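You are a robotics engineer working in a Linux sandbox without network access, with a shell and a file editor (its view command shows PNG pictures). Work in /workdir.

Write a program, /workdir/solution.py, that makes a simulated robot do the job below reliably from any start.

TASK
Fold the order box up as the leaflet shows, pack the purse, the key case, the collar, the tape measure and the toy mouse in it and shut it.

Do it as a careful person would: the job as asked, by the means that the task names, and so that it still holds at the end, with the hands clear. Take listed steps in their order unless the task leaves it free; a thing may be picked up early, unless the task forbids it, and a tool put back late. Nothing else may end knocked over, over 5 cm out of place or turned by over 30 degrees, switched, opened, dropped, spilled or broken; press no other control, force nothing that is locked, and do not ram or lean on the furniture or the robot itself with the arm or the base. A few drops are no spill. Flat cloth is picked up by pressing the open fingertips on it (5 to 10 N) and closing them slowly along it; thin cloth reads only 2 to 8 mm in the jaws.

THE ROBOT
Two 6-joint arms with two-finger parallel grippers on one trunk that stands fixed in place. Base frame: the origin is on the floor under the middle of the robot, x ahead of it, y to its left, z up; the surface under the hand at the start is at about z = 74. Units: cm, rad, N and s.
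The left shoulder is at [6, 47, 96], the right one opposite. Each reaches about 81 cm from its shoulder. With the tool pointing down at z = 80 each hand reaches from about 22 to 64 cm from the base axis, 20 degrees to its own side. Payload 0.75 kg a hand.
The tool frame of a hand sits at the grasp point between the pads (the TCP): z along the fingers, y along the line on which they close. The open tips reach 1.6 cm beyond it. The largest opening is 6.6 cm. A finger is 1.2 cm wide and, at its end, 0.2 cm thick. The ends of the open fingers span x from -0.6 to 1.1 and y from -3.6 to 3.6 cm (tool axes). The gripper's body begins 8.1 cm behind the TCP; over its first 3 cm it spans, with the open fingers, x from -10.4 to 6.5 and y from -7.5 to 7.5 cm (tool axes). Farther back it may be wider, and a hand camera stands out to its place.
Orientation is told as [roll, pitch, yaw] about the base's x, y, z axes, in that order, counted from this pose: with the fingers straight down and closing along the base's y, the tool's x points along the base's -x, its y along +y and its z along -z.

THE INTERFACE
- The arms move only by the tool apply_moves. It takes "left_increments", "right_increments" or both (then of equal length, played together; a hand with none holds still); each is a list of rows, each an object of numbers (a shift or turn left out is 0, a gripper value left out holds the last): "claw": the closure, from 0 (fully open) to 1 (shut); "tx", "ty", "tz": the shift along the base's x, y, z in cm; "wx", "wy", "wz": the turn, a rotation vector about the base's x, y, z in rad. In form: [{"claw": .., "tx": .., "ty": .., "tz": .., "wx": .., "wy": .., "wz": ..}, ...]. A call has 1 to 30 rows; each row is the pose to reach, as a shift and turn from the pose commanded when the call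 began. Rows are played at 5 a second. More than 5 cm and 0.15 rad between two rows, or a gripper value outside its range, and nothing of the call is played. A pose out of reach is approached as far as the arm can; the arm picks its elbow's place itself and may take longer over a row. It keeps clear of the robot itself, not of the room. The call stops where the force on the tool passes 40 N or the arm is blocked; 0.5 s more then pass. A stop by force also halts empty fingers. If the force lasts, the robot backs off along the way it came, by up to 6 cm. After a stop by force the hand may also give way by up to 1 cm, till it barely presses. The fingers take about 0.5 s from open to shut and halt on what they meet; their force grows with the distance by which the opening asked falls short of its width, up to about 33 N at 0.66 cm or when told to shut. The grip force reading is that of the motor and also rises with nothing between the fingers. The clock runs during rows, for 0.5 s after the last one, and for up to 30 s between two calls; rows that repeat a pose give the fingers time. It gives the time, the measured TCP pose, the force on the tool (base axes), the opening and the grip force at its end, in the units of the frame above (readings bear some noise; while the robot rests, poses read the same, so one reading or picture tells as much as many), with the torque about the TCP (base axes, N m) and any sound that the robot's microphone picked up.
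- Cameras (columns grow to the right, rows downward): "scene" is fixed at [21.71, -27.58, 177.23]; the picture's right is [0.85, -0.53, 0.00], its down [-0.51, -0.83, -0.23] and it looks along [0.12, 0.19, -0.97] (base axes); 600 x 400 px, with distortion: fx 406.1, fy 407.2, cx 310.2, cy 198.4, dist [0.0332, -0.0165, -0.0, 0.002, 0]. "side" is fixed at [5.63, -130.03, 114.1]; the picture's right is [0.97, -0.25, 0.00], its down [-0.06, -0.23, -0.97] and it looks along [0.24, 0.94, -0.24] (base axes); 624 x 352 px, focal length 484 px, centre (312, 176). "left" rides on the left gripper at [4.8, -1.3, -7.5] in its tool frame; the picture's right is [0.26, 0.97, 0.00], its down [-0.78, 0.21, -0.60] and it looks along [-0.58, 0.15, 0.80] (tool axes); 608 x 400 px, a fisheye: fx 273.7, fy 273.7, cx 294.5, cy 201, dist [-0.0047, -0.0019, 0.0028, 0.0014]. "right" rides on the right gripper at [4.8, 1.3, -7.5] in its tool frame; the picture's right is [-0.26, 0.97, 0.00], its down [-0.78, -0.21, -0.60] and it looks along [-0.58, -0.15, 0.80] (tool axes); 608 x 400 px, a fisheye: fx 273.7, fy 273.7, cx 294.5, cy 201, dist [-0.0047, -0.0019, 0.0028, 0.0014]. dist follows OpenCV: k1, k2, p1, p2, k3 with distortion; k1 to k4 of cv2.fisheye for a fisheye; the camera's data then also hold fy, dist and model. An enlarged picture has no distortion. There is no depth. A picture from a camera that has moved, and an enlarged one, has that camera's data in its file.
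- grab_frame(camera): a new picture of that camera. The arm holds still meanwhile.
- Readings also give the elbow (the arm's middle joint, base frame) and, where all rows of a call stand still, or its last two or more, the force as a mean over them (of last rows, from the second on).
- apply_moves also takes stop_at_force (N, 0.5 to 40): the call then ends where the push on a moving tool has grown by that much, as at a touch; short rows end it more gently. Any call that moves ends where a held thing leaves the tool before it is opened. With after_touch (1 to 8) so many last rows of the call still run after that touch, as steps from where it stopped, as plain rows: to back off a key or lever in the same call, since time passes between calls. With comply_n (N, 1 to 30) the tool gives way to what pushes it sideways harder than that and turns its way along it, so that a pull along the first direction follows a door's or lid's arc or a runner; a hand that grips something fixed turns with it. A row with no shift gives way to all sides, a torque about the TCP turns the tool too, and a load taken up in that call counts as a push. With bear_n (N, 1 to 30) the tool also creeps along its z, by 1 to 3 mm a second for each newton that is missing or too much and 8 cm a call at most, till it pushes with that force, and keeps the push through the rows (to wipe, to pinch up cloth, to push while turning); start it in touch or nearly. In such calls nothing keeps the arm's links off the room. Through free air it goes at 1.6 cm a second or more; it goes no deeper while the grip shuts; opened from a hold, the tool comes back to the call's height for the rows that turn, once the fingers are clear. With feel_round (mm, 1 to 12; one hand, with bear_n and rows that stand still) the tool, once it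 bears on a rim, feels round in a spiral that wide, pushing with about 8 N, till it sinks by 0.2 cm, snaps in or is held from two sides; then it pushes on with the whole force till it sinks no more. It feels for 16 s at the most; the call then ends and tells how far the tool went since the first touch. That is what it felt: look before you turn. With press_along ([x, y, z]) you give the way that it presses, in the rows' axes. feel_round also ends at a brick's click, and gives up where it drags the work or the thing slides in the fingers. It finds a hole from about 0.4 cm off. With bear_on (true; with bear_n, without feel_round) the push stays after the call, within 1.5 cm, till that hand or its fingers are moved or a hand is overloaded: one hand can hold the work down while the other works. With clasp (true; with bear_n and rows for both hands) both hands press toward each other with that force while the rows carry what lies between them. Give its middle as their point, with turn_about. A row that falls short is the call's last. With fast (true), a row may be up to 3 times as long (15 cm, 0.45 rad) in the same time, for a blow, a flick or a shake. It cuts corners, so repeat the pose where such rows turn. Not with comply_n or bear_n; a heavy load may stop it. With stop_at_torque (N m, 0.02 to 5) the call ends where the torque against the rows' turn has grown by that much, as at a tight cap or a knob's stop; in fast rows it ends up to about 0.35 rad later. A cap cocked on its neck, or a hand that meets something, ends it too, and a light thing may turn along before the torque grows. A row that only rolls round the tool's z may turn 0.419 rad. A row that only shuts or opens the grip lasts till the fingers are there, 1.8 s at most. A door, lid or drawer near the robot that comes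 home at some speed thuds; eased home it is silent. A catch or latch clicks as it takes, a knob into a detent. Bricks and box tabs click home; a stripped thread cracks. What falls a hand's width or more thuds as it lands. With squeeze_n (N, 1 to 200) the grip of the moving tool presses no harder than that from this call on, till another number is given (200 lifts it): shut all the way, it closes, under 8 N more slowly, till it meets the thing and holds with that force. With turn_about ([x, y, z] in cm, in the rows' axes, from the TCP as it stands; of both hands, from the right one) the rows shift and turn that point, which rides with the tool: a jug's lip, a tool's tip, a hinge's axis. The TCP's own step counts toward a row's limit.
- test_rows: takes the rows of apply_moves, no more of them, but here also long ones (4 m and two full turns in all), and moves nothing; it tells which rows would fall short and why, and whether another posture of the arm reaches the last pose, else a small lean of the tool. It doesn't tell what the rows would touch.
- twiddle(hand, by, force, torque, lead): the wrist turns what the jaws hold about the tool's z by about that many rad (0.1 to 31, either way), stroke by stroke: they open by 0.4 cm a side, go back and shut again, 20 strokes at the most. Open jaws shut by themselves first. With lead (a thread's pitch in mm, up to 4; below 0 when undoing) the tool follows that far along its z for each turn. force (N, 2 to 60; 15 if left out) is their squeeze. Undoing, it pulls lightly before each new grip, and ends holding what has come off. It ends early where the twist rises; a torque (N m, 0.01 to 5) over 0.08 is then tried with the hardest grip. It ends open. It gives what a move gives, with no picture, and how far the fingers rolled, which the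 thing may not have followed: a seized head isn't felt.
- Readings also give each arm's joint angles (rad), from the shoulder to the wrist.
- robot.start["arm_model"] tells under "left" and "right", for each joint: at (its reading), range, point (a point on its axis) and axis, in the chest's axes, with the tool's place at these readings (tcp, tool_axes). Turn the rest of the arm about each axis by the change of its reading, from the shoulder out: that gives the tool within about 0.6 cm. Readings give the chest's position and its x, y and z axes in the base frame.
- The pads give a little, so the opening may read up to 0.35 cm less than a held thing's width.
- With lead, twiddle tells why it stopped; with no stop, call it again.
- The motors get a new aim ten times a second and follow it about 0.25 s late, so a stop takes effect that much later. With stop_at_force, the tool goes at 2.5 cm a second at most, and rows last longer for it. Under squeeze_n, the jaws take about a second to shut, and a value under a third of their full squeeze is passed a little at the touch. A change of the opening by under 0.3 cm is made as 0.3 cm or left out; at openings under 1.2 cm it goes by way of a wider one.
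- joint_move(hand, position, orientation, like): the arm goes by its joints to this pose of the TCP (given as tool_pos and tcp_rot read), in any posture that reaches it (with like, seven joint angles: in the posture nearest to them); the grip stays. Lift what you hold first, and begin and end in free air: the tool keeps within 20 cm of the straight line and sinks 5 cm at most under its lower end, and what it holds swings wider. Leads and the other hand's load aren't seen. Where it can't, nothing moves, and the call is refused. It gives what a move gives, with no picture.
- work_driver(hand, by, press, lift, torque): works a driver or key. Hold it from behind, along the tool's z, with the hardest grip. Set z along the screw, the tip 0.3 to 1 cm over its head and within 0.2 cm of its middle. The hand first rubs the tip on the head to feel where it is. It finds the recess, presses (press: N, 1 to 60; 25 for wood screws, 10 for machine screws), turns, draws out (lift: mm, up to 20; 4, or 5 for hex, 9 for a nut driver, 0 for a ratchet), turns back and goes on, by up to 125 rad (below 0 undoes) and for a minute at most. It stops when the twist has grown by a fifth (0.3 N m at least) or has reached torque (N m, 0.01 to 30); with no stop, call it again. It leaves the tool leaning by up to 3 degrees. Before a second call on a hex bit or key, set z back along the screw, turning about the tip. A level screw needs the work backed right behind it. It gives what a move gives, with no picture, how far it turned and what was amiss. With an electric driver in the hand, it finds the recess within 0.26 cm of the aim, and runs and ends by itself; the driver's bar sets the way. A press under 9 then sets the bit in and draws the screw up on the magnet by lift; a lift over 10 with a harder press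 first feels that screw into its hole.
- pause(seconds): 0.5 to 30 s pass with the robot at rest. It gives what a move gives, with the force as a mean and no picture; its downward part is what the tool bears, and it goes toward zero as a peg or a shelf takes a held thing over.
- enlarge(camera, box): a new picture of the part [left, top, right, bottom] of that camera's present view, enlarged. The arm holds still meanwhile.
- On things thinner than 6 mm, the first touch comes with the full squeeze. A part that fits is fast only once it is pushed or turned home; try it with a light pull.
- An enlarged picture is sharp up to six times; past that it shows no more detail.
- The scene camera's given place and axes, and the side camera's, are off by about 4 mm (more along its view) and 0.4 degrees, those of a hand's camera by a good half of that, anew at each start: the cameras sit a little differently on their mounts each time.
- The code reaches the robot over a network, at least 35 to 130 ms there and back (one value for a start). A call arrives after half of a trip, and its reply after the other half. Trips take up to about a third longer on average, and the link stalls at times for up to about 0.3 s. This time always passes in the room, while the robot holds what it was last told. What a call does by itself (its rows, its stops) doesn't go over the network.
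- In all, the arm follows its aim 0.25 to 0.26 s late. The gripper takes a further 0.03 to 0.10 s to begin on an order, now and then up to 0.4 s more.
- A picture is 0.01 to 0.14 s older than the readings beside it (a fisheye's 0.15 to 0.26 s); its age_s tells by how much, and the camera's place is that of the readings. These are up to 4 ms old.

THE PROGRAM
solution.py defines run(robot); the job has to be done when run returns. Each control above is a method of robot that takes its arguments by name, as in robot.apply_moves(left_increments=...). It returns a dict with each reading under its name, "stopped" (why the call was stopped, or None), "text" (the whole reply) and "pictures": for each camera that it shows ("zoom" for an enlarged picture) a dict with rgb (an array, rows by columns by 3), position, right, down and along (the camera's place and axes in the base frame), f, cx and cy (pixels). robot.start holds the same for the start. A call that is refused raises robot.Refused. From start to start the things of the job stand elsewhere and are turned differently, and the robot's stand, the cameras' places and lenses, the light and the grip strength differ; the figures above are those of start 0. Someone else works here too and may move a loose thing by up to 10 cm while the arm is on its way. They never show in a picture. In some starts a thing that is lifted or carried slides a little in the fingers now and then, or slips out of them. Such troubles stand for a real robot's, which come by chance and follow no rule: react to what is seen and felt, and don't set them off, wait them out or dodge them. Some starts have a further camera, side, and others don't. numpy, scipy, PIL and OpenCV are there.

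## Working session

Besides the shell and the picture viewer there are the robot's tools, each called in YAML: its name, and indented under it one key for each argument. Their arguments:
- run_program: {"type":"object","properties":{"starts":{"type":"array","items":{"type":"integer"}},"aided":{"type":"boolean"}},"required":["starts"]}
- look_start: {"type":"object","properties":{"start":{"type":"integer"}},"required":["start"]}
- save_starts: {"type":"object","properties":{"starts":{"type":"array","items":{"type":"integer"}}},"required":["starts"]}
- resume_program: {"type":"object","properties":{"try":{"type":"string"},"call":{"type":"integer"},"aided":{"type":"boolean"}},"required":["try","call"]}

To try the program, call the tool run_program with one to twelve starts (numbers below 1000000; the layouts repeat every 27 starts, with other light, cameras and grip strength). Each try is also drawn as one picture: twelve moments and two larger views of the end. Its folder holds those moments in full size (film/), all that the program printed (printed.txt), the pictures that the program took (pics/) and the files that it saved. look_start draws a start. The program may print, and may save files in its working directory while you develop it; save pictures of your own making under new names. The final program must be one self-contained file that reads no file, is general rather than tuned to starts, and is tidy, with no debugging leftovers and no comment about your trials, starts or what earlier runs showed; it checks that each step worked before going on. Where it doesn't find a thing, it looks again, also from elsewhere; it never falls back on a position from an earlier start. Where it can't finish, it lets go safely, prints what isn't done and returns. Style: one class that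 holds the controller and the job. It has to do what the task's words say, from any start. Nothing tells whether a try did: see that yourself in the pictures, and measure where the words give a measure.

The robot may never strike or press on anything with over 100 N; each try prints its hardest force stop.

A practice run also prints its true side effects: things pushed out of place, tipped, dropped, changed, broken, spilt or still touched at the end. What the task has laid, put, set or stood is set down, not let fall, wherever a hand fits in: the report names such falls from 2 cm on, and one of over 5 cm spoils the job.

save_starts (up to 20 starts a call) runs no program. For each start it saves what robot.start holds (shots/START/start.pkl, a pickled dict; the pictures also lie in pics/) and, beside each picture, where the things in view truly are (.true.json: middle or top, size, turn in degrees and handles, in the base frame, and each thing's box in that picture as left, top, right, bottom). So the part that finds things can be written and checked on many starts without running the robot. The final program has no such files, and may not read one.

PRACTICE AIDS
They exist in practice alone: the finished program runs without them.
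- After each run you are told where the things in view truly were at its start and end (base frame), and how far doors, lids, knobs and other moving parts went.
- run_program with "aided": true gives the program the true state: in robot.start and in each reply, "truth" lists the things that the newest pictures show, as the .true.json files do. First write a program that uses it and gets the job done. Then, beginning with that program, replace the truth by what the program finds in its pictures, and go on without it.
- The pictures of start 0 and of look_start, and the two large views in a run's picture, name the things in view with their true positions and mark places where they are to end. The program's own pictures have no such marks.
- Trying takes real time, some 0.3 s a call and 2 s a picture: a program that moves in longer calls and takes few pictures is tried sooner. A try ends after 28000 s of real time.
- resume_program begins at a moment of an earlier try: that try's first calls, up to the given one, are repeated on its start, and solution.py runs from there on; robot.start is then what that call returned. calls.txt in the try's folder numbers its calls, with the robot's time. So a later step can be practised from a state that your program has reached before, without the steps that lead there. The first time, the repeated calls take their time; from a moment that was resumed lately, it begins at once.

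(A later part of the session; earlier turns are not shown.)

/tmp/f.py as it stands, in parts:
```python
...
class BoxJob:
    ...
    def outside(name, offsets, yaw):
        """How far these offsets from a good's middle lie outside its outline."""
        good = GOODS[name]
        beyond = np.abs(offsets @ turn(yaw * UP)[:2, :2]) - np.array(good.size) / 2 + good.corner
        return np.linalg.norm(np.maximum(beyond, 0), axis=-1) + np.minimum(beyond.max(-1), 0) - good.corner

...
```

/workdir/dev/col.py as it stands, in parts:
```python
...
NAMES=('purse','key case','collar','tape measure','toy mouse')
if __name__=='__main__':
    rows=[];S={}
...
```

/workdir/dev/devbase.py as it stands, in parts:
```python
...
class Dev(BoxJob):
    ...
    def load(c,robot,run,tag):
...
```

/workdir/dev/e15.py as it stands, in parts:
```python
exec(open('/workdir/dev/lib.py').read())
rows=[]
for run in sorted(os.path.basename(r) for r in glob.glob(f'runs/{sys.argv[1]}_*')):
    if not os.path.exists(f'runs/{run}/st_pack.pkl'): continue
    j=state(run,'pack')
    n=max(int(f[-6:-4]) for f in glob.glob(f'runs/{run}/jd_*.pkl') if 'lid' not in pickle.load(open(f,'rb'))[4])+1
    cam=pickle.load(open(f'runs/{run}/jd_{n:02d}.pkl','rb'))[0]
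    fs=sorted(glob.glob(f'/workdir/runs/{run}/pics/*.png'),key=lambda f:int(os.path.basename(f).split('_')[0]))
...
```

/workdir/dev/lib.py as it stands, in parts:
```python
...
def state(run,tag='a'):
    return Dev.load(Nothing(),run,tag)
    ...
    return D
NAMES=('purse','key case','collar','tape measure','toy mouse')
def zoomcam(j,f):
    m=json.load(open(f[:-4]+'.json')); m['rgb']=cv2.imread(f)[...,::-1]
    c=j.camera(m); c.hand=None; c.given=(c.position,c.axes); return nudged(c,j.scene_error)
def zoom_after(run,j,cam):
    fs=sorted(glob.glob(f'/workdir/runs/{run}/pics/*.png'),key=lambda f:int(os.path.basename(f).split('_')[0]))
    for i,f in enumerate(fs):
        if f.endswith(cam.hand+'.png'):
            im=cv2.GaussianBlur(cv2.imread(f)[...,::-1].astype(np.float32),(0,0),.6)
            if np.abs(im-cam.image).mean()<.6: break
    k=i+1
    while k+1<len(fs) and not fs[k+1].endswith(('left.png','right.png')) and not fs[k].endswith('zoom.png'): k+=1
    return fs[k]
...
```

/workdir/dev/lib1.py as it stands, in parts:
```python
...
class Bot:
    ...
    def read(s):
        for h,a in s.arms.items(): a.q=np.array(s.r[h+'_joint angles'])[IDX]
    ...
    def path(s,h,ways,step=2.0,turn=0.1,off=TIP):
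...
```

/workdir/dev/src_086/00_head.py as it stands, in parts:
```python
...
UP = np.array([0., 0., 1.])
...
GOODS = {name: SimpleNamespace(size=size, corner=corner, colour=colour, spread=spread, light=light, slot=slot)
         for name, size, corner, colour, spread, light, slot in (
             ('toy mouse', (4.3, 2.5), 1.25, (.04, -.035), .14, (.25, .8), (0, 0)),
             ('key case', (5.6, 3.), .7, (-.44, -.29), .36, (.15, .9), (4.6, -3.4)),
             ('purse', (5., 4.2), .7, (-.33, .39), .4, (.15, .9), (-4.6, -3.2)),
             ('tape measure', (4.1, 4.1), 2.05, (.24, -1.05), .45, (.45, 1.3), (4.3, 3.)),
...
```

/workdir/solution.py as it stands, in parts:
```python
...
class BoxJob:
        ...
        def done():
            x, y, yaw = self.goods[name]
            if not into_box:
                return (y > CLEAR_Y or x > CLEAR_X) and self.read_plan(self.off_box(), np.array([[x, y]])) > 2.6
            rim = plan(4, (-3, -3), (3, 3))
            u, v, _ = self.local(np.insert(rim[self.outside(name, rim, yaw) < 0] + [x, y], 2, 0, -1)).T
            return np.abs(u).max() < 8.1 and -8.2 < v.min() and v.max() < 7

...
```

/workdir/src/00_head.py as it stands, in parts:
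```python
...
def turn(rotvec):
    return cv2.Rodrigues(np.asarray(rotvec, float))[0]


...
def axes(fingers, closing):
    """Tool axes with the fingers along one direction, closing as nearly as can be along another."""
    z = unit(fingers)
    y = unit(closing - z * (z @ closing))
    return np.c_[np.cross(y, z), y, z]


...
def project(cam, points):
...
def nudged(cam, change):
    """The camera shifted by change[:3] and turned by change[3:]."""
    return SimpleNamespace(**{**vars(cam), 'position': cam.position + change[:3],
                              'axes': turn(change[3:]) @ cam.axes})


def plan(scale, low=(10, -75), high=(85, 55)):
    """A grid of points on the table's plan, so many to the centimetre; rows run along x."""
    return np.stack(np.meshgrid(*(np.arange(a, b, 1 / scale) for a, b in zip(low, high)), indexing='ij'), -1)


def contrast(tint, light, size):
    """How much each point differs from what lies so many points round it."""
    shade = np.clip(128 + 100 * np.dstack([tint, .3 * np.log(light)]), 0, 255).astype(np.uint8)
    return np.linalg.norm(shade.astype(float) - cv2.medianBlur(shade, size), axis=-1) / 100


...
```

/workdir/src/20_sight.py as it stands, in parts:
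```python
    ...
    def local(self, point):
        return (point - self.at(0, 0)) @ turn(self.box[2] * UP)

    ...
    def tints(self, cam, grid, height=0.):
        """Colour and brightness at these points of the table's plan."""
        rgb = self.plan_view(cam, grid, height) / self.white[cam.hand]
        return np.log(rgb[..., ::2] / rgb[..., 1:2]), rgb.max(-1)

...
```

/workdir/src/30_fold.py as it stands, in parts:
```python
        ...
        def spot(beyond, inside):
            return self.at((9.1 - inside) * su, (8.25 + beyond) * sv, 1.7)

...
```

View /workdir/dev/v.png

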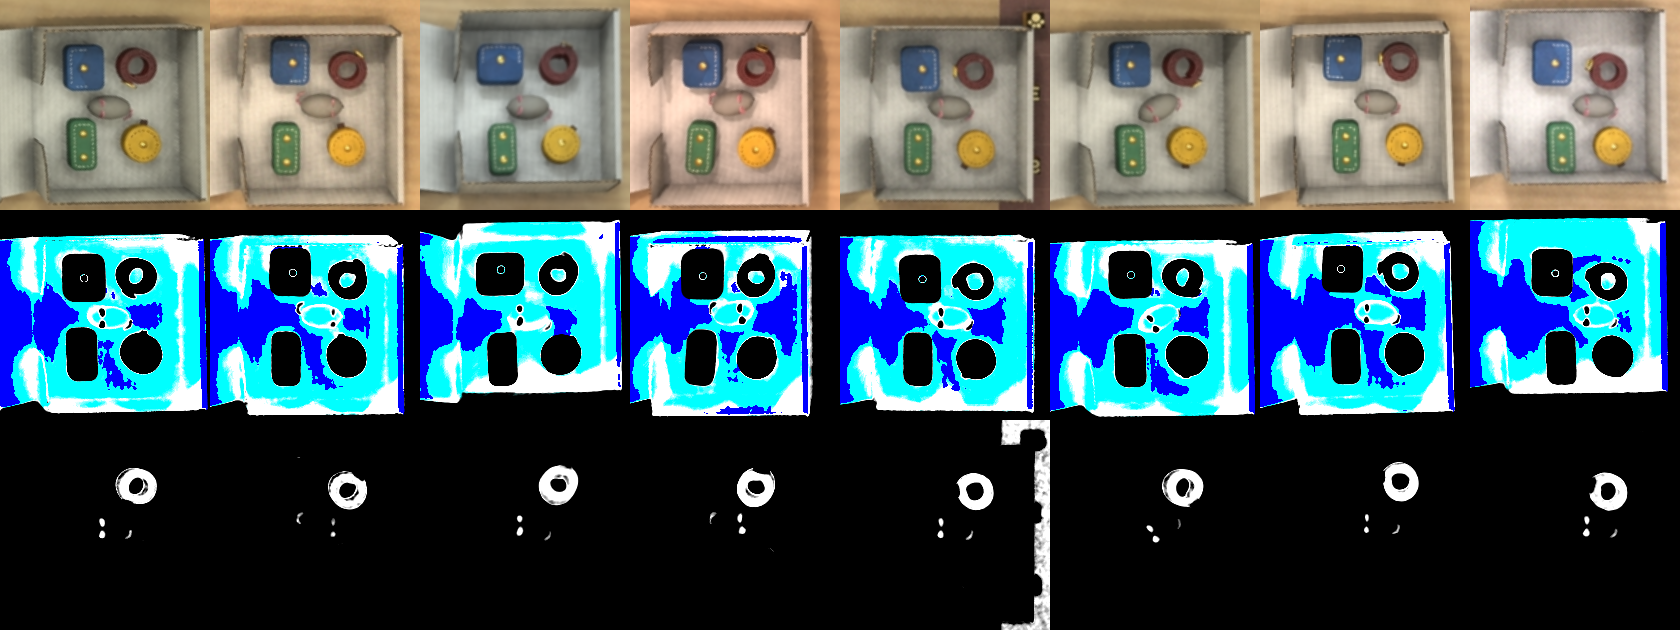

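```bash
cd /workdir; cat > dev/e16.py <<'EOF'
exec(open('/workdir/dev/lib.py').read())
for run in sorted(os.path.basename(r) for r in glob.glob(f'runs/{sys.argv[1]}_*')):
    if not os.path.exists(f'runs/{run}/st_pack.pkl'): continue
    j=state(run,'pack')
    n=max(int(f[-6:-4]) for f in glob.glob(f'runs/{run}/jd_*.pkl') if 'lid' not in pickle.load(open(f,'rb'))[4])+1
    cam=pickle.load(open(f'runs/{run}/jd_{n:02d}.pkl','rb'))[0]
    fs=sorted(glob.glob(f'/workdir/runs/{run}/pics/*.png'),key=lambda f:int(os.path.basename(f).split('_')[0]))
    k=fs.index(zoom_after(run,j,cam))-2; c=zoomcam(j,fs[k])
    p=j.goods['toy mouse']
    grid=plan(8,p[:2]-1.8,p[:2]+1.8); tint,light=j.tints(c,grid,1.)
    i=np.argsort(-tint[...,0].ravel())[:6]
    print(run,'ears',tint.reshape(-1,2)[i].mean(0),light.ravel()[i].mean().round(2),end=' ')
    p=j.goods['collar']
    grid=plan(8,p[:2]-2,p[:2]+2); tint,light=j.tints(c,grid,1.); m=tint[...,0]>.2
    print('collar',np.percentile(tint[m][:,0],[10,50,90]),np.percentile(light[m],[10,50,90,99]))
EOF
python3 dev/e16.py 081; ls runs/081_start0/pics | head -60; ls shots | head -40
```

```text
081_start0 ears [0.33 0.04] 0.57 collar [0.31 0.46 0.63] [0.26 0.4  0.45 0.54]
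081_start11 ears [ 0.2  -0.01] 0.61 collar [0.29 0.46 0.54] [0.31 0.42 0.45 0.48]
081_start15 ears [0.28 0.01] 0.61 collar [0.28 0.45 0.56] [0.26 0.38 0.42 0.45]
081_start16 ears [0.3  0.04] 0.72 collar [0.27 0.5  0.58] [0.3  0.43 0.46 0.52]
081_start2 ears [0.27 0.04] 0.75 collar [0.26 0.43 0.49] [0.39 0.44 0.48 0.54]
081_start21 ears [0.3  0.02] 0.63 collar [0.3  0.47 0.64] [0.25 0.38 0.45 0.53]
081_start24 ears [0.26 0.03] 0.63 collar [0.27 0.4  0.5 ] [0.34 0.42 0.46 0.52]
081_start3 ears [0.28 0.02] 0.71 collar [0.27 0.45 0.52] [0.4  0.47 0.51 0.56]
000_left.json
000_left.png
000_right.json
000_right.png
000_scene.json
000_scene.png
000_side.json
000_side.png
005_scene.json
005_scene.png
006_zoom.json
006_zoom.png
009_left.json
009_left.png
011_left.json
011_left.png
014_left.json
014_left.png
016_left.json
016_left.png
019_left.json
019_left.png
021_left.json
021_left.png
024_zoom.json
024_zoom.png
025_scene.json
025_scene.png
026_zoom.json
026_zoom.png
028_right.json
028_right.png
031_right.json
031_right.png
033_right.json
033_right.png
036_right.json
036_right.png
039_right.json
039_right.png
041_right.json
041_right.png
044_zoom.json
044_zoom.png
045_scene.json
045_scene.png
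046_zoom.json
046_zoom.png
048_left.json
048_left.png
062_left.json
062_left.png
064_left.json
064_left.png
077_left.json
077_left.png
080_left.json
080_left.png
092_left.json
092_left.png
0
1
10
11
12
13
14
15
16
17
18
19
2
20
21
22
23
24
25
26
3
4
5
6
7
8
9
```

```bash
cd /workdir; ls -d runs/*/st_prepare.pkl | wc -l; ls -d runs/*/st_prepare.pkl | sed 's/runs.//; s/.st_prepare.pkl//' | tr '\n' ' '; cat > dev/e17.py <<'EOF'
exec(open('/workdir/dev/lib.py').read())
# collect mouse test pictures: (run, tag, picture, middle, reach, true xy)
S=[]
for run in sorted(os.path.basename(r) for r in glob.glob('runs/0[78]*_*')):
    if not os.path.exists(f'runs/{run}/st_prepare.pkl'): continue
    try: j=state(run,'prepare')
    except Exception as e: print(run,e); continue
    if 'toy mouse' not in j.goods: continue
    fs=sorted(glob.glob(f'/workdir/runs/{run}/pics/*.png'),key=lambda f:int(os.path.basename(f).split('_')[0]))
    p=j.goods['toy mouse']; t=j.robot.truth.get('toy mouse',{}).get('centre',[0,0])
    k=[i for i,f in enumerate(fs) if f.endswith('scene.png')][3]
    i=k+1
    while fs[i].endswith('zoom.png'):
        c=zoomcam(j,fs[i]); px=project(c,np.r_[p[:2],75.])
        vis=(px>20).all() and (px<np.array(c.image.shape[1::-1])-20).all()
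        S.append((run,'prepare',fs[i],(47,5),36,p[:2] if vis else None)); i+=1
    if os.path.exists(f'runs/{run}/st_pack.pkl') and run.startswith('081'):
        j=state(run,'pack')
        n=max(int(f[-6:-4]) for f in glob.glob(f'runs/{run}/jd_*.pkl') if 'lid' not in pickle.load(open(f,'rb'))[4])+1
        cam=pickle.load(open(f'runs/{run}/jd_{n:02d}.pkl','rb'))[0]
        k=fs.index(zoom_after(run,j,cam))-2; p=j.goods['toy mouse']
        S.append((run,'pack',fs[k],p[:2],10,p[:2])); S.append((run,'pack',fs[k],(47,5),36,p[:2]))
pickle.dump(S,open('dev/mouse_set.pkl','wb')); print(len(S))
EOF
python3 dev/e17.py
```

```text
18
074_start16 074_start24 074_start25 074_start3 074_start4 074_start8 081_start0 081_start11 081_start15 081_start16 081_start19 081_start2 081_start21 081_start24 081_start25 081_start3 081_start4 081_start8 46
```

```bash
cd /workdir; cat > dev/e18.py <<'EOF'
exec(open('/workdir/dev/lib.py').read())
S=pickle.load(open('dev/mouse_set.pkl','rb'))
def maps(self, cam, name, middle, reach, P):
    good, scale = GOODS[name], 4 if reach > 15 else 8
    grid = plan(scale, np.subtract(middle, reach + 4), np.add(middle, reach + 4))
    tint, light = self.tints(cam, grid, 1.)
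    u, v, _ = np.moveaxis(self.local(np.insert(grid, 2, 0, -1)), -1, 0)
    card = (np.abs(u) < 15.5) & (np.abs(v + 7.5) < 28)
    alike = (np.clip(3.5 * (1 - np.linalg.norm(tint - good.colour, axis=-1) / good.spread), 0, 1)
             * np.clip((contrast(tint, light, P['win'] * scale + 1) - P['c0']) / P['c1'], 0, 1)
             * (good.light[0] < light) * (light < good.light[1])).astype(np.float32)
    core = np.s_[4 * scale:-4 * scale, 4 * scale:-4 * scale]
    paper = (np.linalg.norm(tint, axis=-1) < .15) & (light > .35) & ~card
    pink = (np.clip((tint - [.11, -.1]) / .07, 0, 1).prod(-1) * (light > P['l'])).astype(np.float32)
    pink = pink - cv2.morphologyEx(pink, cv2.MORPH_OPEN, np.ones((int(1.3*scale),)*2))
    wrong = np.maximum(alike, 2 * paper).astype(np.float32)
    offsets, best, parts = plan(scale, (-4, -4), (4.01, 4.01)), None, None
    for yaw in np.radians(np.arange(0, 180, 24 / scale)):
        off = self.outside(name, offsets, yaw)
        inside, ring = (off < 0), (off > 0) & (off < 1)
        a = cv2.matchTemplate(alike, (inside / inside.sum()).astype(np.float32), cv2.TM_CCORR)
        b = cv2.matchTemplate(wrong, (ring / ring.sum()).astype(np.float32), cv2.TM_CCORR)
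        c = cv2.matchTemplate(pink, (off < -.2).astype(np.float32), cv2.TM_CCORR) / scale ** 2
        score = a - P['ring'] * b - P['doubt'] * (1 - np.minimum(c / P['area'], 1))
        if best is None: best, parts = score, np.dstack([a,b,c])
        else: parts = np.where((score > best)[..., None], np.dstack([a,b,c]), parts); best = np.maximum(best, score)
    return grid[core], best, parts
P=dict(c0=.02,c1=.03,l=.45,ring=1,doubt=.4,area=.08,win=9); P.update(eval('dict('+(sys.argv[1] if len(sys.argv)>1 else '')+')'))
T=[];F=[]
for run,tag,f,mid,reach,p in S:
    j=state(run,tag); c=zoomcam(j,f); g,s,parts=maps(j,c,'toy mouse',mid,reach,P)
    near=np.linalg.norm(g-(p if p is not None else [0,0]),axis=-1)<2.5
    a=np.unravel_index(np.where(near,s,-9).argmax(),s.shape); far=np.linalg.norm(g-(p if p is not None else j.goods['toy mouse'][:2]),axis=-1)>3.5; b=np.unravel_index(np.where(far,s,-9).argmax(),s.shape)
    if p is not None: T.append(s[a])
    F.append(s[b])
    if '-v' in sys.argv: print(run,tag,reach,*(('true %.2f'%s[a],parts[a],g[a]-p) if p is not None else ()),' false %.2f'%s[b],parts[b],g[b])
print(P,np.sort(T)[:8],np.sort(F)[-6:])
EOF
python3 dev/e18.py "" -v
```

```text
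074_start16 prepare 36  false 0.24 [ 0.92  0.29 -0.  ] [ 22.5  -13.25]
074_start16 prepare 36 true 0.74 [0.77 0.02 1.29] [0. 0.]  false 0.00 [ 0.   -0.    0.15] [46.   31.25]
074_start24 prepare 36 true 0.78 [0.83 0.05 1.04] [0. 0.]  false 0.28 [0.7  0.03 0.  ] [ 22.75 -15.75]
074_start25 prepare 36  false 0.15 [0.77 0.22 0.  ] [18.  1.]
074_start25 prepare 36 true 0.85 [0.86 0.01 0.7 ] [0. 0.]  false 0.05 [0.07 0.02 0.27] [46.75 20.75]
074_start3 prepare 36  false 0.00 [ 0.   -0.    0.22] [26.   24.75]
074_start3 prepare 36 true 0.71 [0.76 0.05 0.97] [0. 0.]  false 0.01 [ 0.01 -0.    0.61] [46.5 40.5]
074_start4 prepare 36 true 0.81 [0.85 0.04 0.5 ] [0. 0.]  false 0.11 [0.61 0.1  0.  ] [16.   22.25]
074_start4 prepare 36 true 0.82 [0.86 0.04 0.49] [0. 0.]  false 0.02 [0.02 0.   0.29] [55.  29.5]
074_start8 prepare 36 true 0.79 [0.86 0.06 0.39] [0. 0.]  false 0.19 [0.95 0.36 0.  ] [ 21.5 -17. ]
081_start0 prepare 36 true 0.82 [0.91 0.09 0.37] [0. 0.]  false 0.03 [ 0.03 -0.    0.84] [38. 35.]
081_start0 pack 10 true 0.38 [0.82 0.43 0.78] [-0.25 -0.38]  false 0.35 [0.61 0.27 0.5 ] [35.94  9.83]
081_start0 pack 36 true 0.36 [0.82 0.46 0.71] [-0.31 -0.33]  false 0.35 [0.62 0.28 0.37] [35.75 10.  ]
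081_start11 prepare 36 true 0.83 [0.87 0.04 0.4 ] [0. 0.]  false 0.23 [0.85 0.23 0.  ] [13.   33.75]
081_start11 prepare 36 true 0.82 [0.87 0.05 0.41] [0. 0.]  false 0.00 [ 0.   -0.    1.54] [51.5 22.5]
081_start11 pack 10 true 0.45 [0.77 0.31 0.48] [0.25 1.38]  false 0.34 [0.82 0.48 0.08] [33.27 12.77]
081_start11 pack 36 true 0.45 [0.82 0.37 0.45] [-0.15  0.48]  false 0.32 [0.98 0.26 0.  ] [43.5  -3.75]
081_start15 prepare 36 true 0.74 [0.75 0.01 0.92] [0. 0.]  false 0.26 [0.96 0.3  0.  ] [12.5  12.25]
081_start15 prepare 36  false 0.00 [ 0.   -0.    0.11] [46.25 31.  ]
081_start15 pack 10 true 0.49 [0.87 0.38 0.72] [0.62 0.5 ]  false 0.30 [0.54 0.24 0.08] [36.21 10.35]
081_start15 pack 36 true 0.50 [0.87 0.37 0.7 ] [0.66 0.52]  false 0.32 [0.97 0.24 0.  ] [12.25 12.5 ]
081_start16 prepare 36  false 0.23 [ 0.92  0.29 -0.  ] [ 22.5  -13.25]
081_start16 prepare 36 true 0.75 [0.78 0.03 1.3 ] [0. 0.]  false 0.00 [ 0.   -0.    0.09] [44.75 31.  ]
081_start16 pack 10 true 0.47 [0.75 0.28 0.36] [-0.62 -1.75]  false 0.48 [0.79 0.31 0.12] [32.69  5.84]
081_start16 pack 36 true 0.46 [0.77 0.31 0.43] [-0.57 -1.59]  false 0.46 [0.81 0.34 0.08] [32.5  6. ]
081_start19 prepare 36  false 0.04 [ 0.04 -0.    0.25] [23.25  2.5 ]
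081_start19 prepare 36 true 0.84 [0.89 0.05 0.43] [0. 0.]  false 0.01 [ 0.01 -0.    0.61] [52.25 31.  ]
081_start2 prepare 36 true 0.81 [0.84 0.03 0.71] [0. 0.]  false 0.38 [0.52 0.14 1.81] [34.75  2.25]
081_start2 prepare 36  false 0.38 [0.5  0.12 2.19] [35.    1.25]
081_start2 pack 10 true 0.48 [0.81 0.33 0.79] [0.12 0.38]  false 0.50 [0.79 0.29 0.13] [35.27 12.32]
081_start2 pack 36 true 0.48 [0.83 0.35 0.73] [-0.02  0.18]  false 0.48 [0.67 0.19 0.21] [35.75 11.5 ]
081_start21 prepare 36 true 0.80 [0.89 0.09 0.47] [0. 0.]  false 0.00 [ 0.   -0.    0.63] [30.75 18.  ]
081_start21 pack 10 true 0.48 [0.81 0.33 0.6 ] [-0.12  0.  ]  false 0.28 [0.74 0.47 0.09] [35.44 11.85]
081_start21 pack 36 true 0.48 [0.81 0.33 0.69] [-0.06  0.02]  false 0.28 [0.95 0.27 0.  ] [ 32.5 -18.5]
081_start24 prepare 36 true 0.77 [0.82 0.05 1.04] [0. 0.]  false 0.26 [ 0.69  0.03 -0.  ] [ 22.75 -15.5 ]
081_start24 pack 10 true 0.62 [0.9  0.28 0.39] [-0.62  1.  ]  false 0.32 [0.87 0.56 0.09] [32.54 12.31]
081_start24 pack 36 true 0.64 [0.89 0.25 0.52] [-0.41  1.07]  false 0.31 [0.74 0.43 0.11] [33.25 12.75]
081_start25 prepare 36  false 0.15 [0.78 0.23 0.  ] [18.25  0.75]
081_start25 prepare 36 true 0.84 [0.85 0.01 0.75] [0. 0.]  false 0.04 [0.06 0.02 0.22] [47.   20.75]
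081_start3 prepare 36  false 0.00 [ 0.   -0.    0.85] [41.   22.75]
081_start3 prepare 36 true 0.71 [0.74 0.03 1.09] [0. 0.]  false 0.01 [ 0.01 -0.    0.84] [47.25 40.25]
081_start3 pack 10 true 0.34 [0.7  0.36 0.93] [-0.62  1.5 ]  false 0.40 [0.59 0.2  0.08] [31.09  6.79]
081_start3 pack 36 true 0.34 [0.7  0.36 0.92] [-0.59  1.59]  false 0.34 [0.57 0.23 0.12] [31.25  6.75]
081_start4 prepare 36 true 0.86 [0.88 0.02 0.55] [0. 0.]  false 0.20 [ 0.68  0.08 -0.  ] [16.   21.75]
081_start4 prepare 36 true 0.86 [0.88 0.02 0.46] [0. 0.]  false 0.01 [0.01 0.   0.14] [55.25 29.5 ]
081_start8 prepare 36 true 0.80 [0.87 0.06 0.52] [0. 0.]  false 0.18 [0.95 0.36 0.  ] [ 21.5 -17. ]
{'c0': 0.02, 'c1': 0.03, 'l': 0.45, 'ring': 1, 'doubt': 0.4, 'area': 0.08, 'win': 9} [0.34 0.34 0.36 0.38 0.45 0.45 0.46 0.47] [0.38 0.4  0.46 0.48 0.48 0.5 ]
```

```bash
cd /workdir; cat > dev/e19.py <<'EOF'
exec(open('/workdir/dev/lib.py').read())
S=pickle.load(open('dev/mouse_set.pkl','rb'))
def maps(self, cam, name, middle, reach, P):
    good, scale = GOODS[name], 4 if reach > 15 else 8
    grid = plan(scale, np.subtract(middle, reach + 4), np.add(middle, reach + 4))
    tint, light = self.tints(cam, grid, 1.)
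    alike = (np.clip(3.5 * (1 - np.linalg.norm(tint - good.colour, axis=-1) / good.spread), 0, 1)
             * (good.light[0] < light) * (light < good.light[1])).astype(np.float32)
    core = np.s_[4 * scale:-4 * scale, 4 * scale:-4 * scale]
    pink = (np.clip((tint - [.11, -.1]) / .07, 0, 1).prod(-1) * (light > P['l'])).astype(np.float32)
    pink = pink - cv2.morphologyEx(pink, cv2.MORPH_OPEN, np.ones((int(1.3*scale),)*2))
    shade=np.dstack([tint,P['w']*np.log(light)])
    gx,gy=np.gradient(ndimage.gaussian_filter(shade,(P['s']*scale,P['s']*scale,0)),1/scale,axis=(0,1))
    T=np.dstack([(gx*gx-gy*gy).sum(-1),2*(gx*gy).sum(-1)])/np.maximum((gx*gx+gy*gy).sum(-1),P['g']**2)[...,None]
    T=T.astype(np.float32)
    offsets, best, parts = plan(scale, (-4, -4), (4.01, 4.01)), None, None
    for yaw in np.radians(np.arange(0, 180, 24 / scale)):
        q=offsets@turn(yaw*UP)[:2,:2]; r=np.linalg.norm(q/[P['a'],P['b']],axis=-1)
        nx,ny=np.gradient(r,1/scale); n2=nx*nx+ny*ny+1e-9; off=(r-1)/np.sqrt(n2)
        inside, ring = (off < 0), np.abs(off)<P['t']
        a = cv2.matchTemplate(alike, (inside / inside.sum()).astype(np.float32), cv2.TM_CCORR)
        K=(np.dstack([nx*nx-ny*ny,2*nx*ny])*(ring/n2/ring.sum())[...,None]).astype(np.float32)
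        b = cv2.matchTemplate(T, K, cv2.TM_CCORR)
        c = cv2.matchTemplate(pink, (off < -.1).astype(np.float32), cv2.TM_CCORR) / scale ** 2
        score = np.minimum(a+.1, b) - P['doubt'] * (1 - np.minimum(c / P['area'], 1))
        if best is None: best, parts = score, np.dstack([a,b,c])
        else: parts = np.where((score > best)[..., None], np.dstack([a,b,c]), parts); best = np.maximum(best, score)
    return grid[core], best, parts
P=dict(l=.5,doubt=.3,area=.15,w=.3,s=.1,g=.1,a=2.25,b=1.35,t=.15); P.update(eval('dict('+(sys.argv[1] if len(sys.argv)>1 else '')+')'))
T=[];F=[]
for run,tag,f,mid,reach,p in S:
    j=state(run,tag); c=zoomcam(j,f); g,s,parts=maps(j,c,'toy mouse',mid,reach,P)
    near=np.linalg.norm(g-(p if p is not None else [0,0]),axis=-1)<2.5
    a=np.unravel_index(np.where(near,s,-9).argmax(),s.shape); far=np.linalg.norm(g-(p if p is not None else j.goods['toy mouse'][:2]),axis=-1)>3.5; b=np.unravel_index(np.where(far,s,-9).argmax(),s.shape)
    if p is not None: T.append(s[a])
    F.append(s[b])
    if '-v' in sys.argv: print(run,tag,reach,*(('true %.2f'%s[a],parts[a],g[a]-p) if p is not None else ()),' false %.2f'%s[b],parts[b],g[b])
print(P,np.sort(T)[:8],np.sort(F)[-6:])
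EOF
python3 dev/e19.py "" -v | grep -v ^074
```

```text
081_start0 prepare 36 true 0.82 [0.87 0.82 0.43] [0.25 0.  ]  false 0.16 [0.07 0.16 0.37] [34.75 20.  ]
081_start0 pack 10 true 0.84 [0.9  0.84 0.84] [-0.12 -0.13]  false 0.46 [0.37 0.46 0.2 ] [34.44  8.71]
081_start0 pack 36 true 0.79 [0.91 0.79 0.74] [-0.06 -0.33]  false 0.45 [0.37 0.45 0.18] [34.5   8.75]
081_start11 prepare 36 true 0.87 [0.86 0.87 0.49] [0. 0.]  false 0.25 [0.94 0.55 0.  ] [18.5  2.5]
081_start11 prepare 36 true 0.88 [0.85 0.88 0.47] [0. 0.]  false 0.49 [0.76 0.49 0.34] [69.75 35.25]
081_start11 pack 10 true 0.78 [0.96 0.78 0.43] [-0.12  0.5 ]  false 0.51 [0.41 0.51 0.18] [35.02  9.14]
081_start11 pack 36 true 0.73 [0.96 0.73 0.51] [-0.15  0.48]  false 0.51 [0.45 0.51 0.36] [35.   9.5]
081_start15 prepare 36 true 0.85 [0.75 0.88 0.98] [0. 0.]  false 0.39 [0.99 0.69 0.  ] [ 18.75 -11.75]
081_start15 prepare 36  false 0.28 [0.8  0.58 0.  ] [59. 40.]
081_start15 pack 10 true 0.75 [0.91 0.75 0.76] [-0.12 -0.12]  false 0.23 [0.42 0.51 0.01] [34.59  8.6 ]
081_start15 pack 36 true 0.71 [0.92 0.71 0.74] [-0.09  0.02]  false 0.39 [ 0.99  0.69 -0.  ] [ 18.5  -11.75]
081_start16 prepare 36  false 0.21 [0.73 0.51 0.  ] [59.5  34.75]
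081_start16 prepare 36 true 0.85 [0.78 0.85 1.28] [0. 0.]  false 0.33 [ 0.95  0.63 -0.  ] [58.   40.75]
081_start16 pack 10 true 0.81 [0.9  0.81 0.92] [-0.5  -0.38]  false 0.53 [0.43 0.56 0.29] [35.07  7.22]
081_start16 pack 36 true 0.76 [0.9  0.76 0.98] [-0.32 -0.34]  false 0.54 [0.44 0.57 0.16] [35.  9.]
081_start19 prepare 36  false 0.27 [0.69 0.57 0.  ] [45.75 35.75]
081_start19 prepare 36 true 0.89 [0.81 0.89 0.44] [0.25 0.  ]  false 0.47 [0.46 0.47 0.23] [72.25 29.  ]
081_start2 prepare 36 true 0.86 [0.8  0.86 0.81] [0.25 0.  ]  false 0.56 [0.46 0.59 0.33] [34.    2.25]
081_start2 prepare 36  false 0.59 [0.49 0.6  0.4 ] [34.25  2.25]
081_start2 pack 10 true 0.74 [0.91 0.74 0.86] [-0.12  0.13]  false 0.60 [0.51 0.6  0.26] [35.27  9.2 ]
081_start2 pack 36 true 0.73 [0.91 0.73 0.92] [-0.02  0.18]  false 0.60 [0.53 0.6  0.24] [35.25  9.25]
081_start21 prepare 36 true 0.83 [0.87 0.83 0.67] [0.25 0.  ]  false 0.10 [0.   0.23 0.23] [27.75 31.  ]
081_start21 pack 10 true 0.79 [0.92 0.79 0.84] [ 0.12 -0.25]  false 0.50 [0.4  0.5  0.17] [34.94  8.73]
081_start21 pack 36 true 0.77 [0.91 0.77 0.88] [ 0.19 -0.23]  false 0.45 [0.41 0.53 0.12] [35.    8.75]
081_start24 prepare 36 true 0.89 [0.79 0.89 1.04] [-0.25  0.  ]  false 0.26 [ 0.93  0.56 -0.  ] [ 23. -15.]
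081_start24 pack 10 true 0.81 [0.94 0.81 0.58] [-0.75  0.62]  false 0.57 [0.49 0.57 0.16] [34.29  9.43]
081_start24 pack 36 true 0.80 [0.95 0.8  0.58] [-0.66  0.82]  false 0.55 [0.5  0.55 0.2 ] [34.5   9.25]
081_start25 prepare 36  false 0.27 [ 0.7   0.57 -0.  ] [18.25  2.75]
081_start25 prepare 36 true 0.88 [0.87 0.88 0.75] [0. 0.]  false 0.29 [0.62 0.59 0.  ] [71.5  36.25]
081_start3 prepare 36  false 0.19 [ 0.95  0.49 -0.  ] [16.25 32.5 ]
081_start3 prepare 36 true 0.85 [0.75 0.86 1.14] [0. 0.]  false 0.29 [0.64 0.59 0.  ] [61.5  33.75]
081_start3 pack 10 true 0.79 [0.91 0.79 0.94] [-0.12  1.5 ]  false 0.54 [0.44 0.55 0.9 ] [34.97  8.91]
081_start3 pack 36 true 0.77 [0.91 0.77 0.95] [-0.09  1.34]  false 0.54 [0.47 0.54 0.76] [35.  9.]
081_start4 prepare 36 true 0.89 [0.86 0.89 0.48] [0.25 0.  ]  false 0.15 [ 0.82  0.45 -0.  ] [ 16.75 -14.25]
081_start4 prepare 36 true 0.90 [0.85 0.9  0.48] [0.25 0.  ]  false 0.52 [0.65 0.52 0.36] [72.75 36.5 ]
081_start8 prepare 36 true 0.87 [0.81 0.87 0.54] [0.   0.25]  false 0.27 [0.55 0.57 0.  ] [41.25 35.25]
{'l': 0.5, 'doubt': 0.3, 'area': 0.15, 'w': 0.3, 's': 0.1, 'g': 0.1, 'a': 2.25, 'b': 1.35, 't': 0.15} [0.71 0.73 0.73 0.74 0.75 0.76 0.77 0.77] [0.55 0.56 0.57 0.59 0.6  0.6 ]
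```

```bash
cd /workdir; cat > dev/e20.py <<'EOF'
exec(open('/workdir/dev/lib.py').read())
S=pickle.load(open('dev/mouse_set.pkl','rb'))
def maps(self, cam, name, middle, reach, P):
    good, scale = GOODS[name], 4 if reach > 15 else 8
    grid = plan(scale, np.subtract(middle, reach + 4), np.add(middle, reach + 4))
    tint, light = self.tints(cam, grid, 1.)
    alike = (np.clip(3.5 * (1 - np.linalg.norm(tint - good.colour, axis=-1) / good.spread), 0, 1)
             * (good.light[0] < light) * (light < good.light[1])).astype(np.float32)
    core = np.s_[4 * scale:-4 * scale, 4 * scale:-4 * scale]
    pink = (np.clip((tint - [.11, -.1]) / .07, 0, 1).prod(-1) * (light > P['l'])).astype(np.float32)
    pink = pink - cv2.morphologyEx(pink, cv2.MORPH_OPEN, np.ones((int(1.3*scale),)*2))
    shade=np.dstack([tint,P['w']*np.log(light)])
    gx,gy=np.gradient(ndimage.gaussian_filter(shade,(P['s']*scale,P['s']*scale,0)),1/scale,axis=(0,1))
    T=np.dstack([(gx*gx-gy*gy).sum(-1),2*(gx*gy).sum(-1)])/np.maximum((gx*gx+gy*gy).sum(-1),P['g']**2)[...,None]
    T=T.astype(np.float32)
    offsets, best, parts = plan(scale, (-4, -4), (4.01, 4.01)), None, None
    for yaw in np.radians(np.arange(0, 180 if good.size[0] > good.size[1] else 1, 24 / scale)):
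        off=self.outside(name,offsets,yaw)
        nx,ny=np.gradient(off,1/scale)
        inside, ring = (off < 0)& (off > (-.9 if name == 'collar' else -9)), np.abs(off)<P['t']
        a = cv2.matchTemplate(alike, (inside / inside.sum()).astype(np.float32), cv2.TM_CCORR)
        K=(np.dstack([nx*nx-ny*ny,2*nx*ny])*(ring/ring.sum())[...,None]).astype(np.float32)
        b = cv2.matchTemplate(T, K, cv2.TM_CCORR)
        c = cv2.matchTemplate(pink, (off < -.1).astype(np.float32), cv2.TM_CCORR) / scale ** 2
        score = a*b - (name=='toy mouse')*P['doubt'] * (1 - np.minimum(c / P['area'], 1))
        if best is None: best, parts = score, np.dstack([a,b,c])
        else: parts = np.where((score > best)[..., None], np.dstack([a,b,c]), parts); best = np.maximum(best, score)
    return grid[core], best, parts
P=dict(l=.5,doubt=.3,area=.15,w=.3,s=.1,g=.1,a=2.25,b=1.35,t=.15); P.update(eval('dict('+(sys.argv[1] if len(sys.argv)>1 else '')+')'))
if __name__=='__main__':
  for name in GOODS:
    T=[];F=[]
    for run,tag,f,mid,reach,p in S:
        if not run.startswith('081') or reach<15: continue
        j=state(run,tag); c=zoomcam(j,f); g,s,parts=maps(j,c,name,mid,reach,P)
        p=j.goods[name][:2]; px=project(c,np.r_[p,75.]); vis=(px>25).all() and (px<np.array(c.image.shape[1::-1])-25).all()
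        near=np.linalg.norm(g-p,axis=-1)<2.5
        a=np.unravel_index(np.where(near,s,-9).argmax(),s.shape); far=np.linalg.norm(g-p,axis=-1)>3.5; b=np.unravel_index(np.where(far,s,-9).argmax(),s.shape)
        if vis: T.append(s[a])
        F.append(s[b])
        if '-v' in sys.argv: print(run,tag,reach,*(('true %.2f'%s[a],parts[a],g[a]-p) if vis else ()),' false %.2f'%s[b],parts[b],g[b])
    print(name,np.sort(T)[:8],np.sort(F)[-6:])
EOF
python3 dev/e20.py ""
```

```text
toy mouse [0.58 0.62 0.62 0.62 0.63 0.64 0.64 0.64] [0.33 0.34 0.35 0.36 0.37 0.38]
key case [0.76 0.77 0.77 0.79 0.8  0.81 0.81 0.81] [0.09 0.09 0.09 0.1  0.13 0.14]
purse [0.83 0.84 0.87 0.87 0.88 0.88 0.88 0.88] [0.08 0.08 0.08 0.08 0.08 0.09]
tape measure [0.84 0.84 0.84 0.85 0.85 0.86 0.87 0.87] [0.17 0.22 0.23 0.23 0.23 0.25]
collar [0.7  0.71 0.76 0.77 0.77 0.78 0.78 0.79] [0.07 0.08 0.08 0.08 0.1  0.12]
```

```bash
cd /workdir; cat > dev/e21.py <<'EOF'
__name__='x'
exec(open('/workdir/dev/e20.py').read())
R={n:[] for n in GOODS}
for run in sorted(os.path.basename(r) for r in glob.glob('runs/081_*')+glob.glob('runs/074_*')):
    for t0,t1 in (('prepare','clear_room'),('raise_back','pack')):
        if not os.path.exists(f'runs/{run}/st_{t1}.pkl'): continue
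        j=state(run,t0); k=state(run,t1); done=set()
        fs=sorted(glob.glob(f'/workdir/runs/{run}/pics/*.png'),key=lambda f:int(os.path.basename(f).split('_')[0]))
        calls=[l for l in open(f'runs/{run}/calls.txt')]
        pics=[i for i,l in enumerate(calls) if 'grab_frame' in l or 'enlarge' in l]
        fs=[f for f in fs if not os.path.basename(f).startswith('000')]
        assert abs(len(pics)-len(fs))<=0,(len(pics),len(fs))
        for i,f in zip(pics,fs):
            if not (j.robot.n<=i<k.robot.n) or not f.endswith(('left.png','right.png')): continue
            c=zoomcam(j,f); c=nudged(c,-j.scene_error); c.hand=f.split('_')[-1][:-4]
            z=c.axes@np.array([0,-.6,.8]); hit=c.position+c.axes[:,2]*(75-c.position[2])/c.axes[2,2]
            ds={n:np.linalg.norm(np.r_[j.goods[n][:2],75]-c.position) for n in GOODS}
            px={n:np.linalg.norm(project(c,np.r_[j.goods[n][:2],75.])-[294,125]) for n in GOODS}
            n=min(GOODS,key=px.get)
            if px[n]>50 or ds[n]>21 or n in done: continue
            done.add(n); was=j.goods[n].copy()
            g,s,parts=maps(j,c,n,was[:2],5,P); a=np.unravel_index(s.argmax(),s.shape)
            j.spot(c,n,was[:2],5); new=j.goods[n]; j.goods[n]=was
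            steep=np.linalg.norm(c.position[:2] - was[:2]) / (c.position[2] - j.table)
            R[n].append(s[a])
            if s[a]<.55 or np.abs(g[a]-new[:2]).max()>.4: print(run,os.path.basename(f),n,'old %.2f new %.2f'%(j.score,s[a]),parts[a],g[a]-new[:2],'slant %.2f'%steep)
for n in R: print(n,len(R[n]),np.sort(R[n])[:10])
EOF
head -5 runs/081_start0/calls.txt; python3 dev/e21.py ""
```

```text
1 0.8 s joint_move
2 1.7 s joint_move
3 5.9 s apply_moves
4 6.0 s grab_frame
5 6.3 s enlarge
074_start24 658_left.png toy mouse old 0.85 new 0.45 [0.76 0.6  0.16] [0.38 0.  ] slant 0.28
074_start25 065_left.png toy mouse old 0.63 new 0.53 [0.63 0.83 1.74] [0.12 0.  ] slant 0.90
081_start11 508_left.png toy mouse old 0.84 new 0.54 [0.76 0.71 0.58] [-0.75 -0.12] slant 0.31
081_start16 048_left.png purse old 0.73 new 0.90 [ 0.96  0.94 -0.  ] [0.5  0.25] slant 0.77
081_start25 065_left.png toy mouse old 0.62 new 0.53 [0.63 0.85 1.76] [ 0.12 -0.12] slant 0.91
toy mouse 23 [0.45 0.53 0.53 0.54 0.61 0.62 0.62 0.69 0.7  0.71]
key case 19 [0.72 0.73 0.83 0.84 0.84 0.85 0.85 0.85 0.85 0.85]
purse 19 [0.81 0.9  0.9  0.91 0.92 0.92 0.92 0.92 0.92 0.92]
tape measure 24 [0.94 0.95 0.95 0.96 0.96 0.97 0.97 0.97 0.97 0.97]
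collar 21 [0.79 0.83 0.83 0.83 0.88 0.88 0.88 0.89 0.89 0.89]
```

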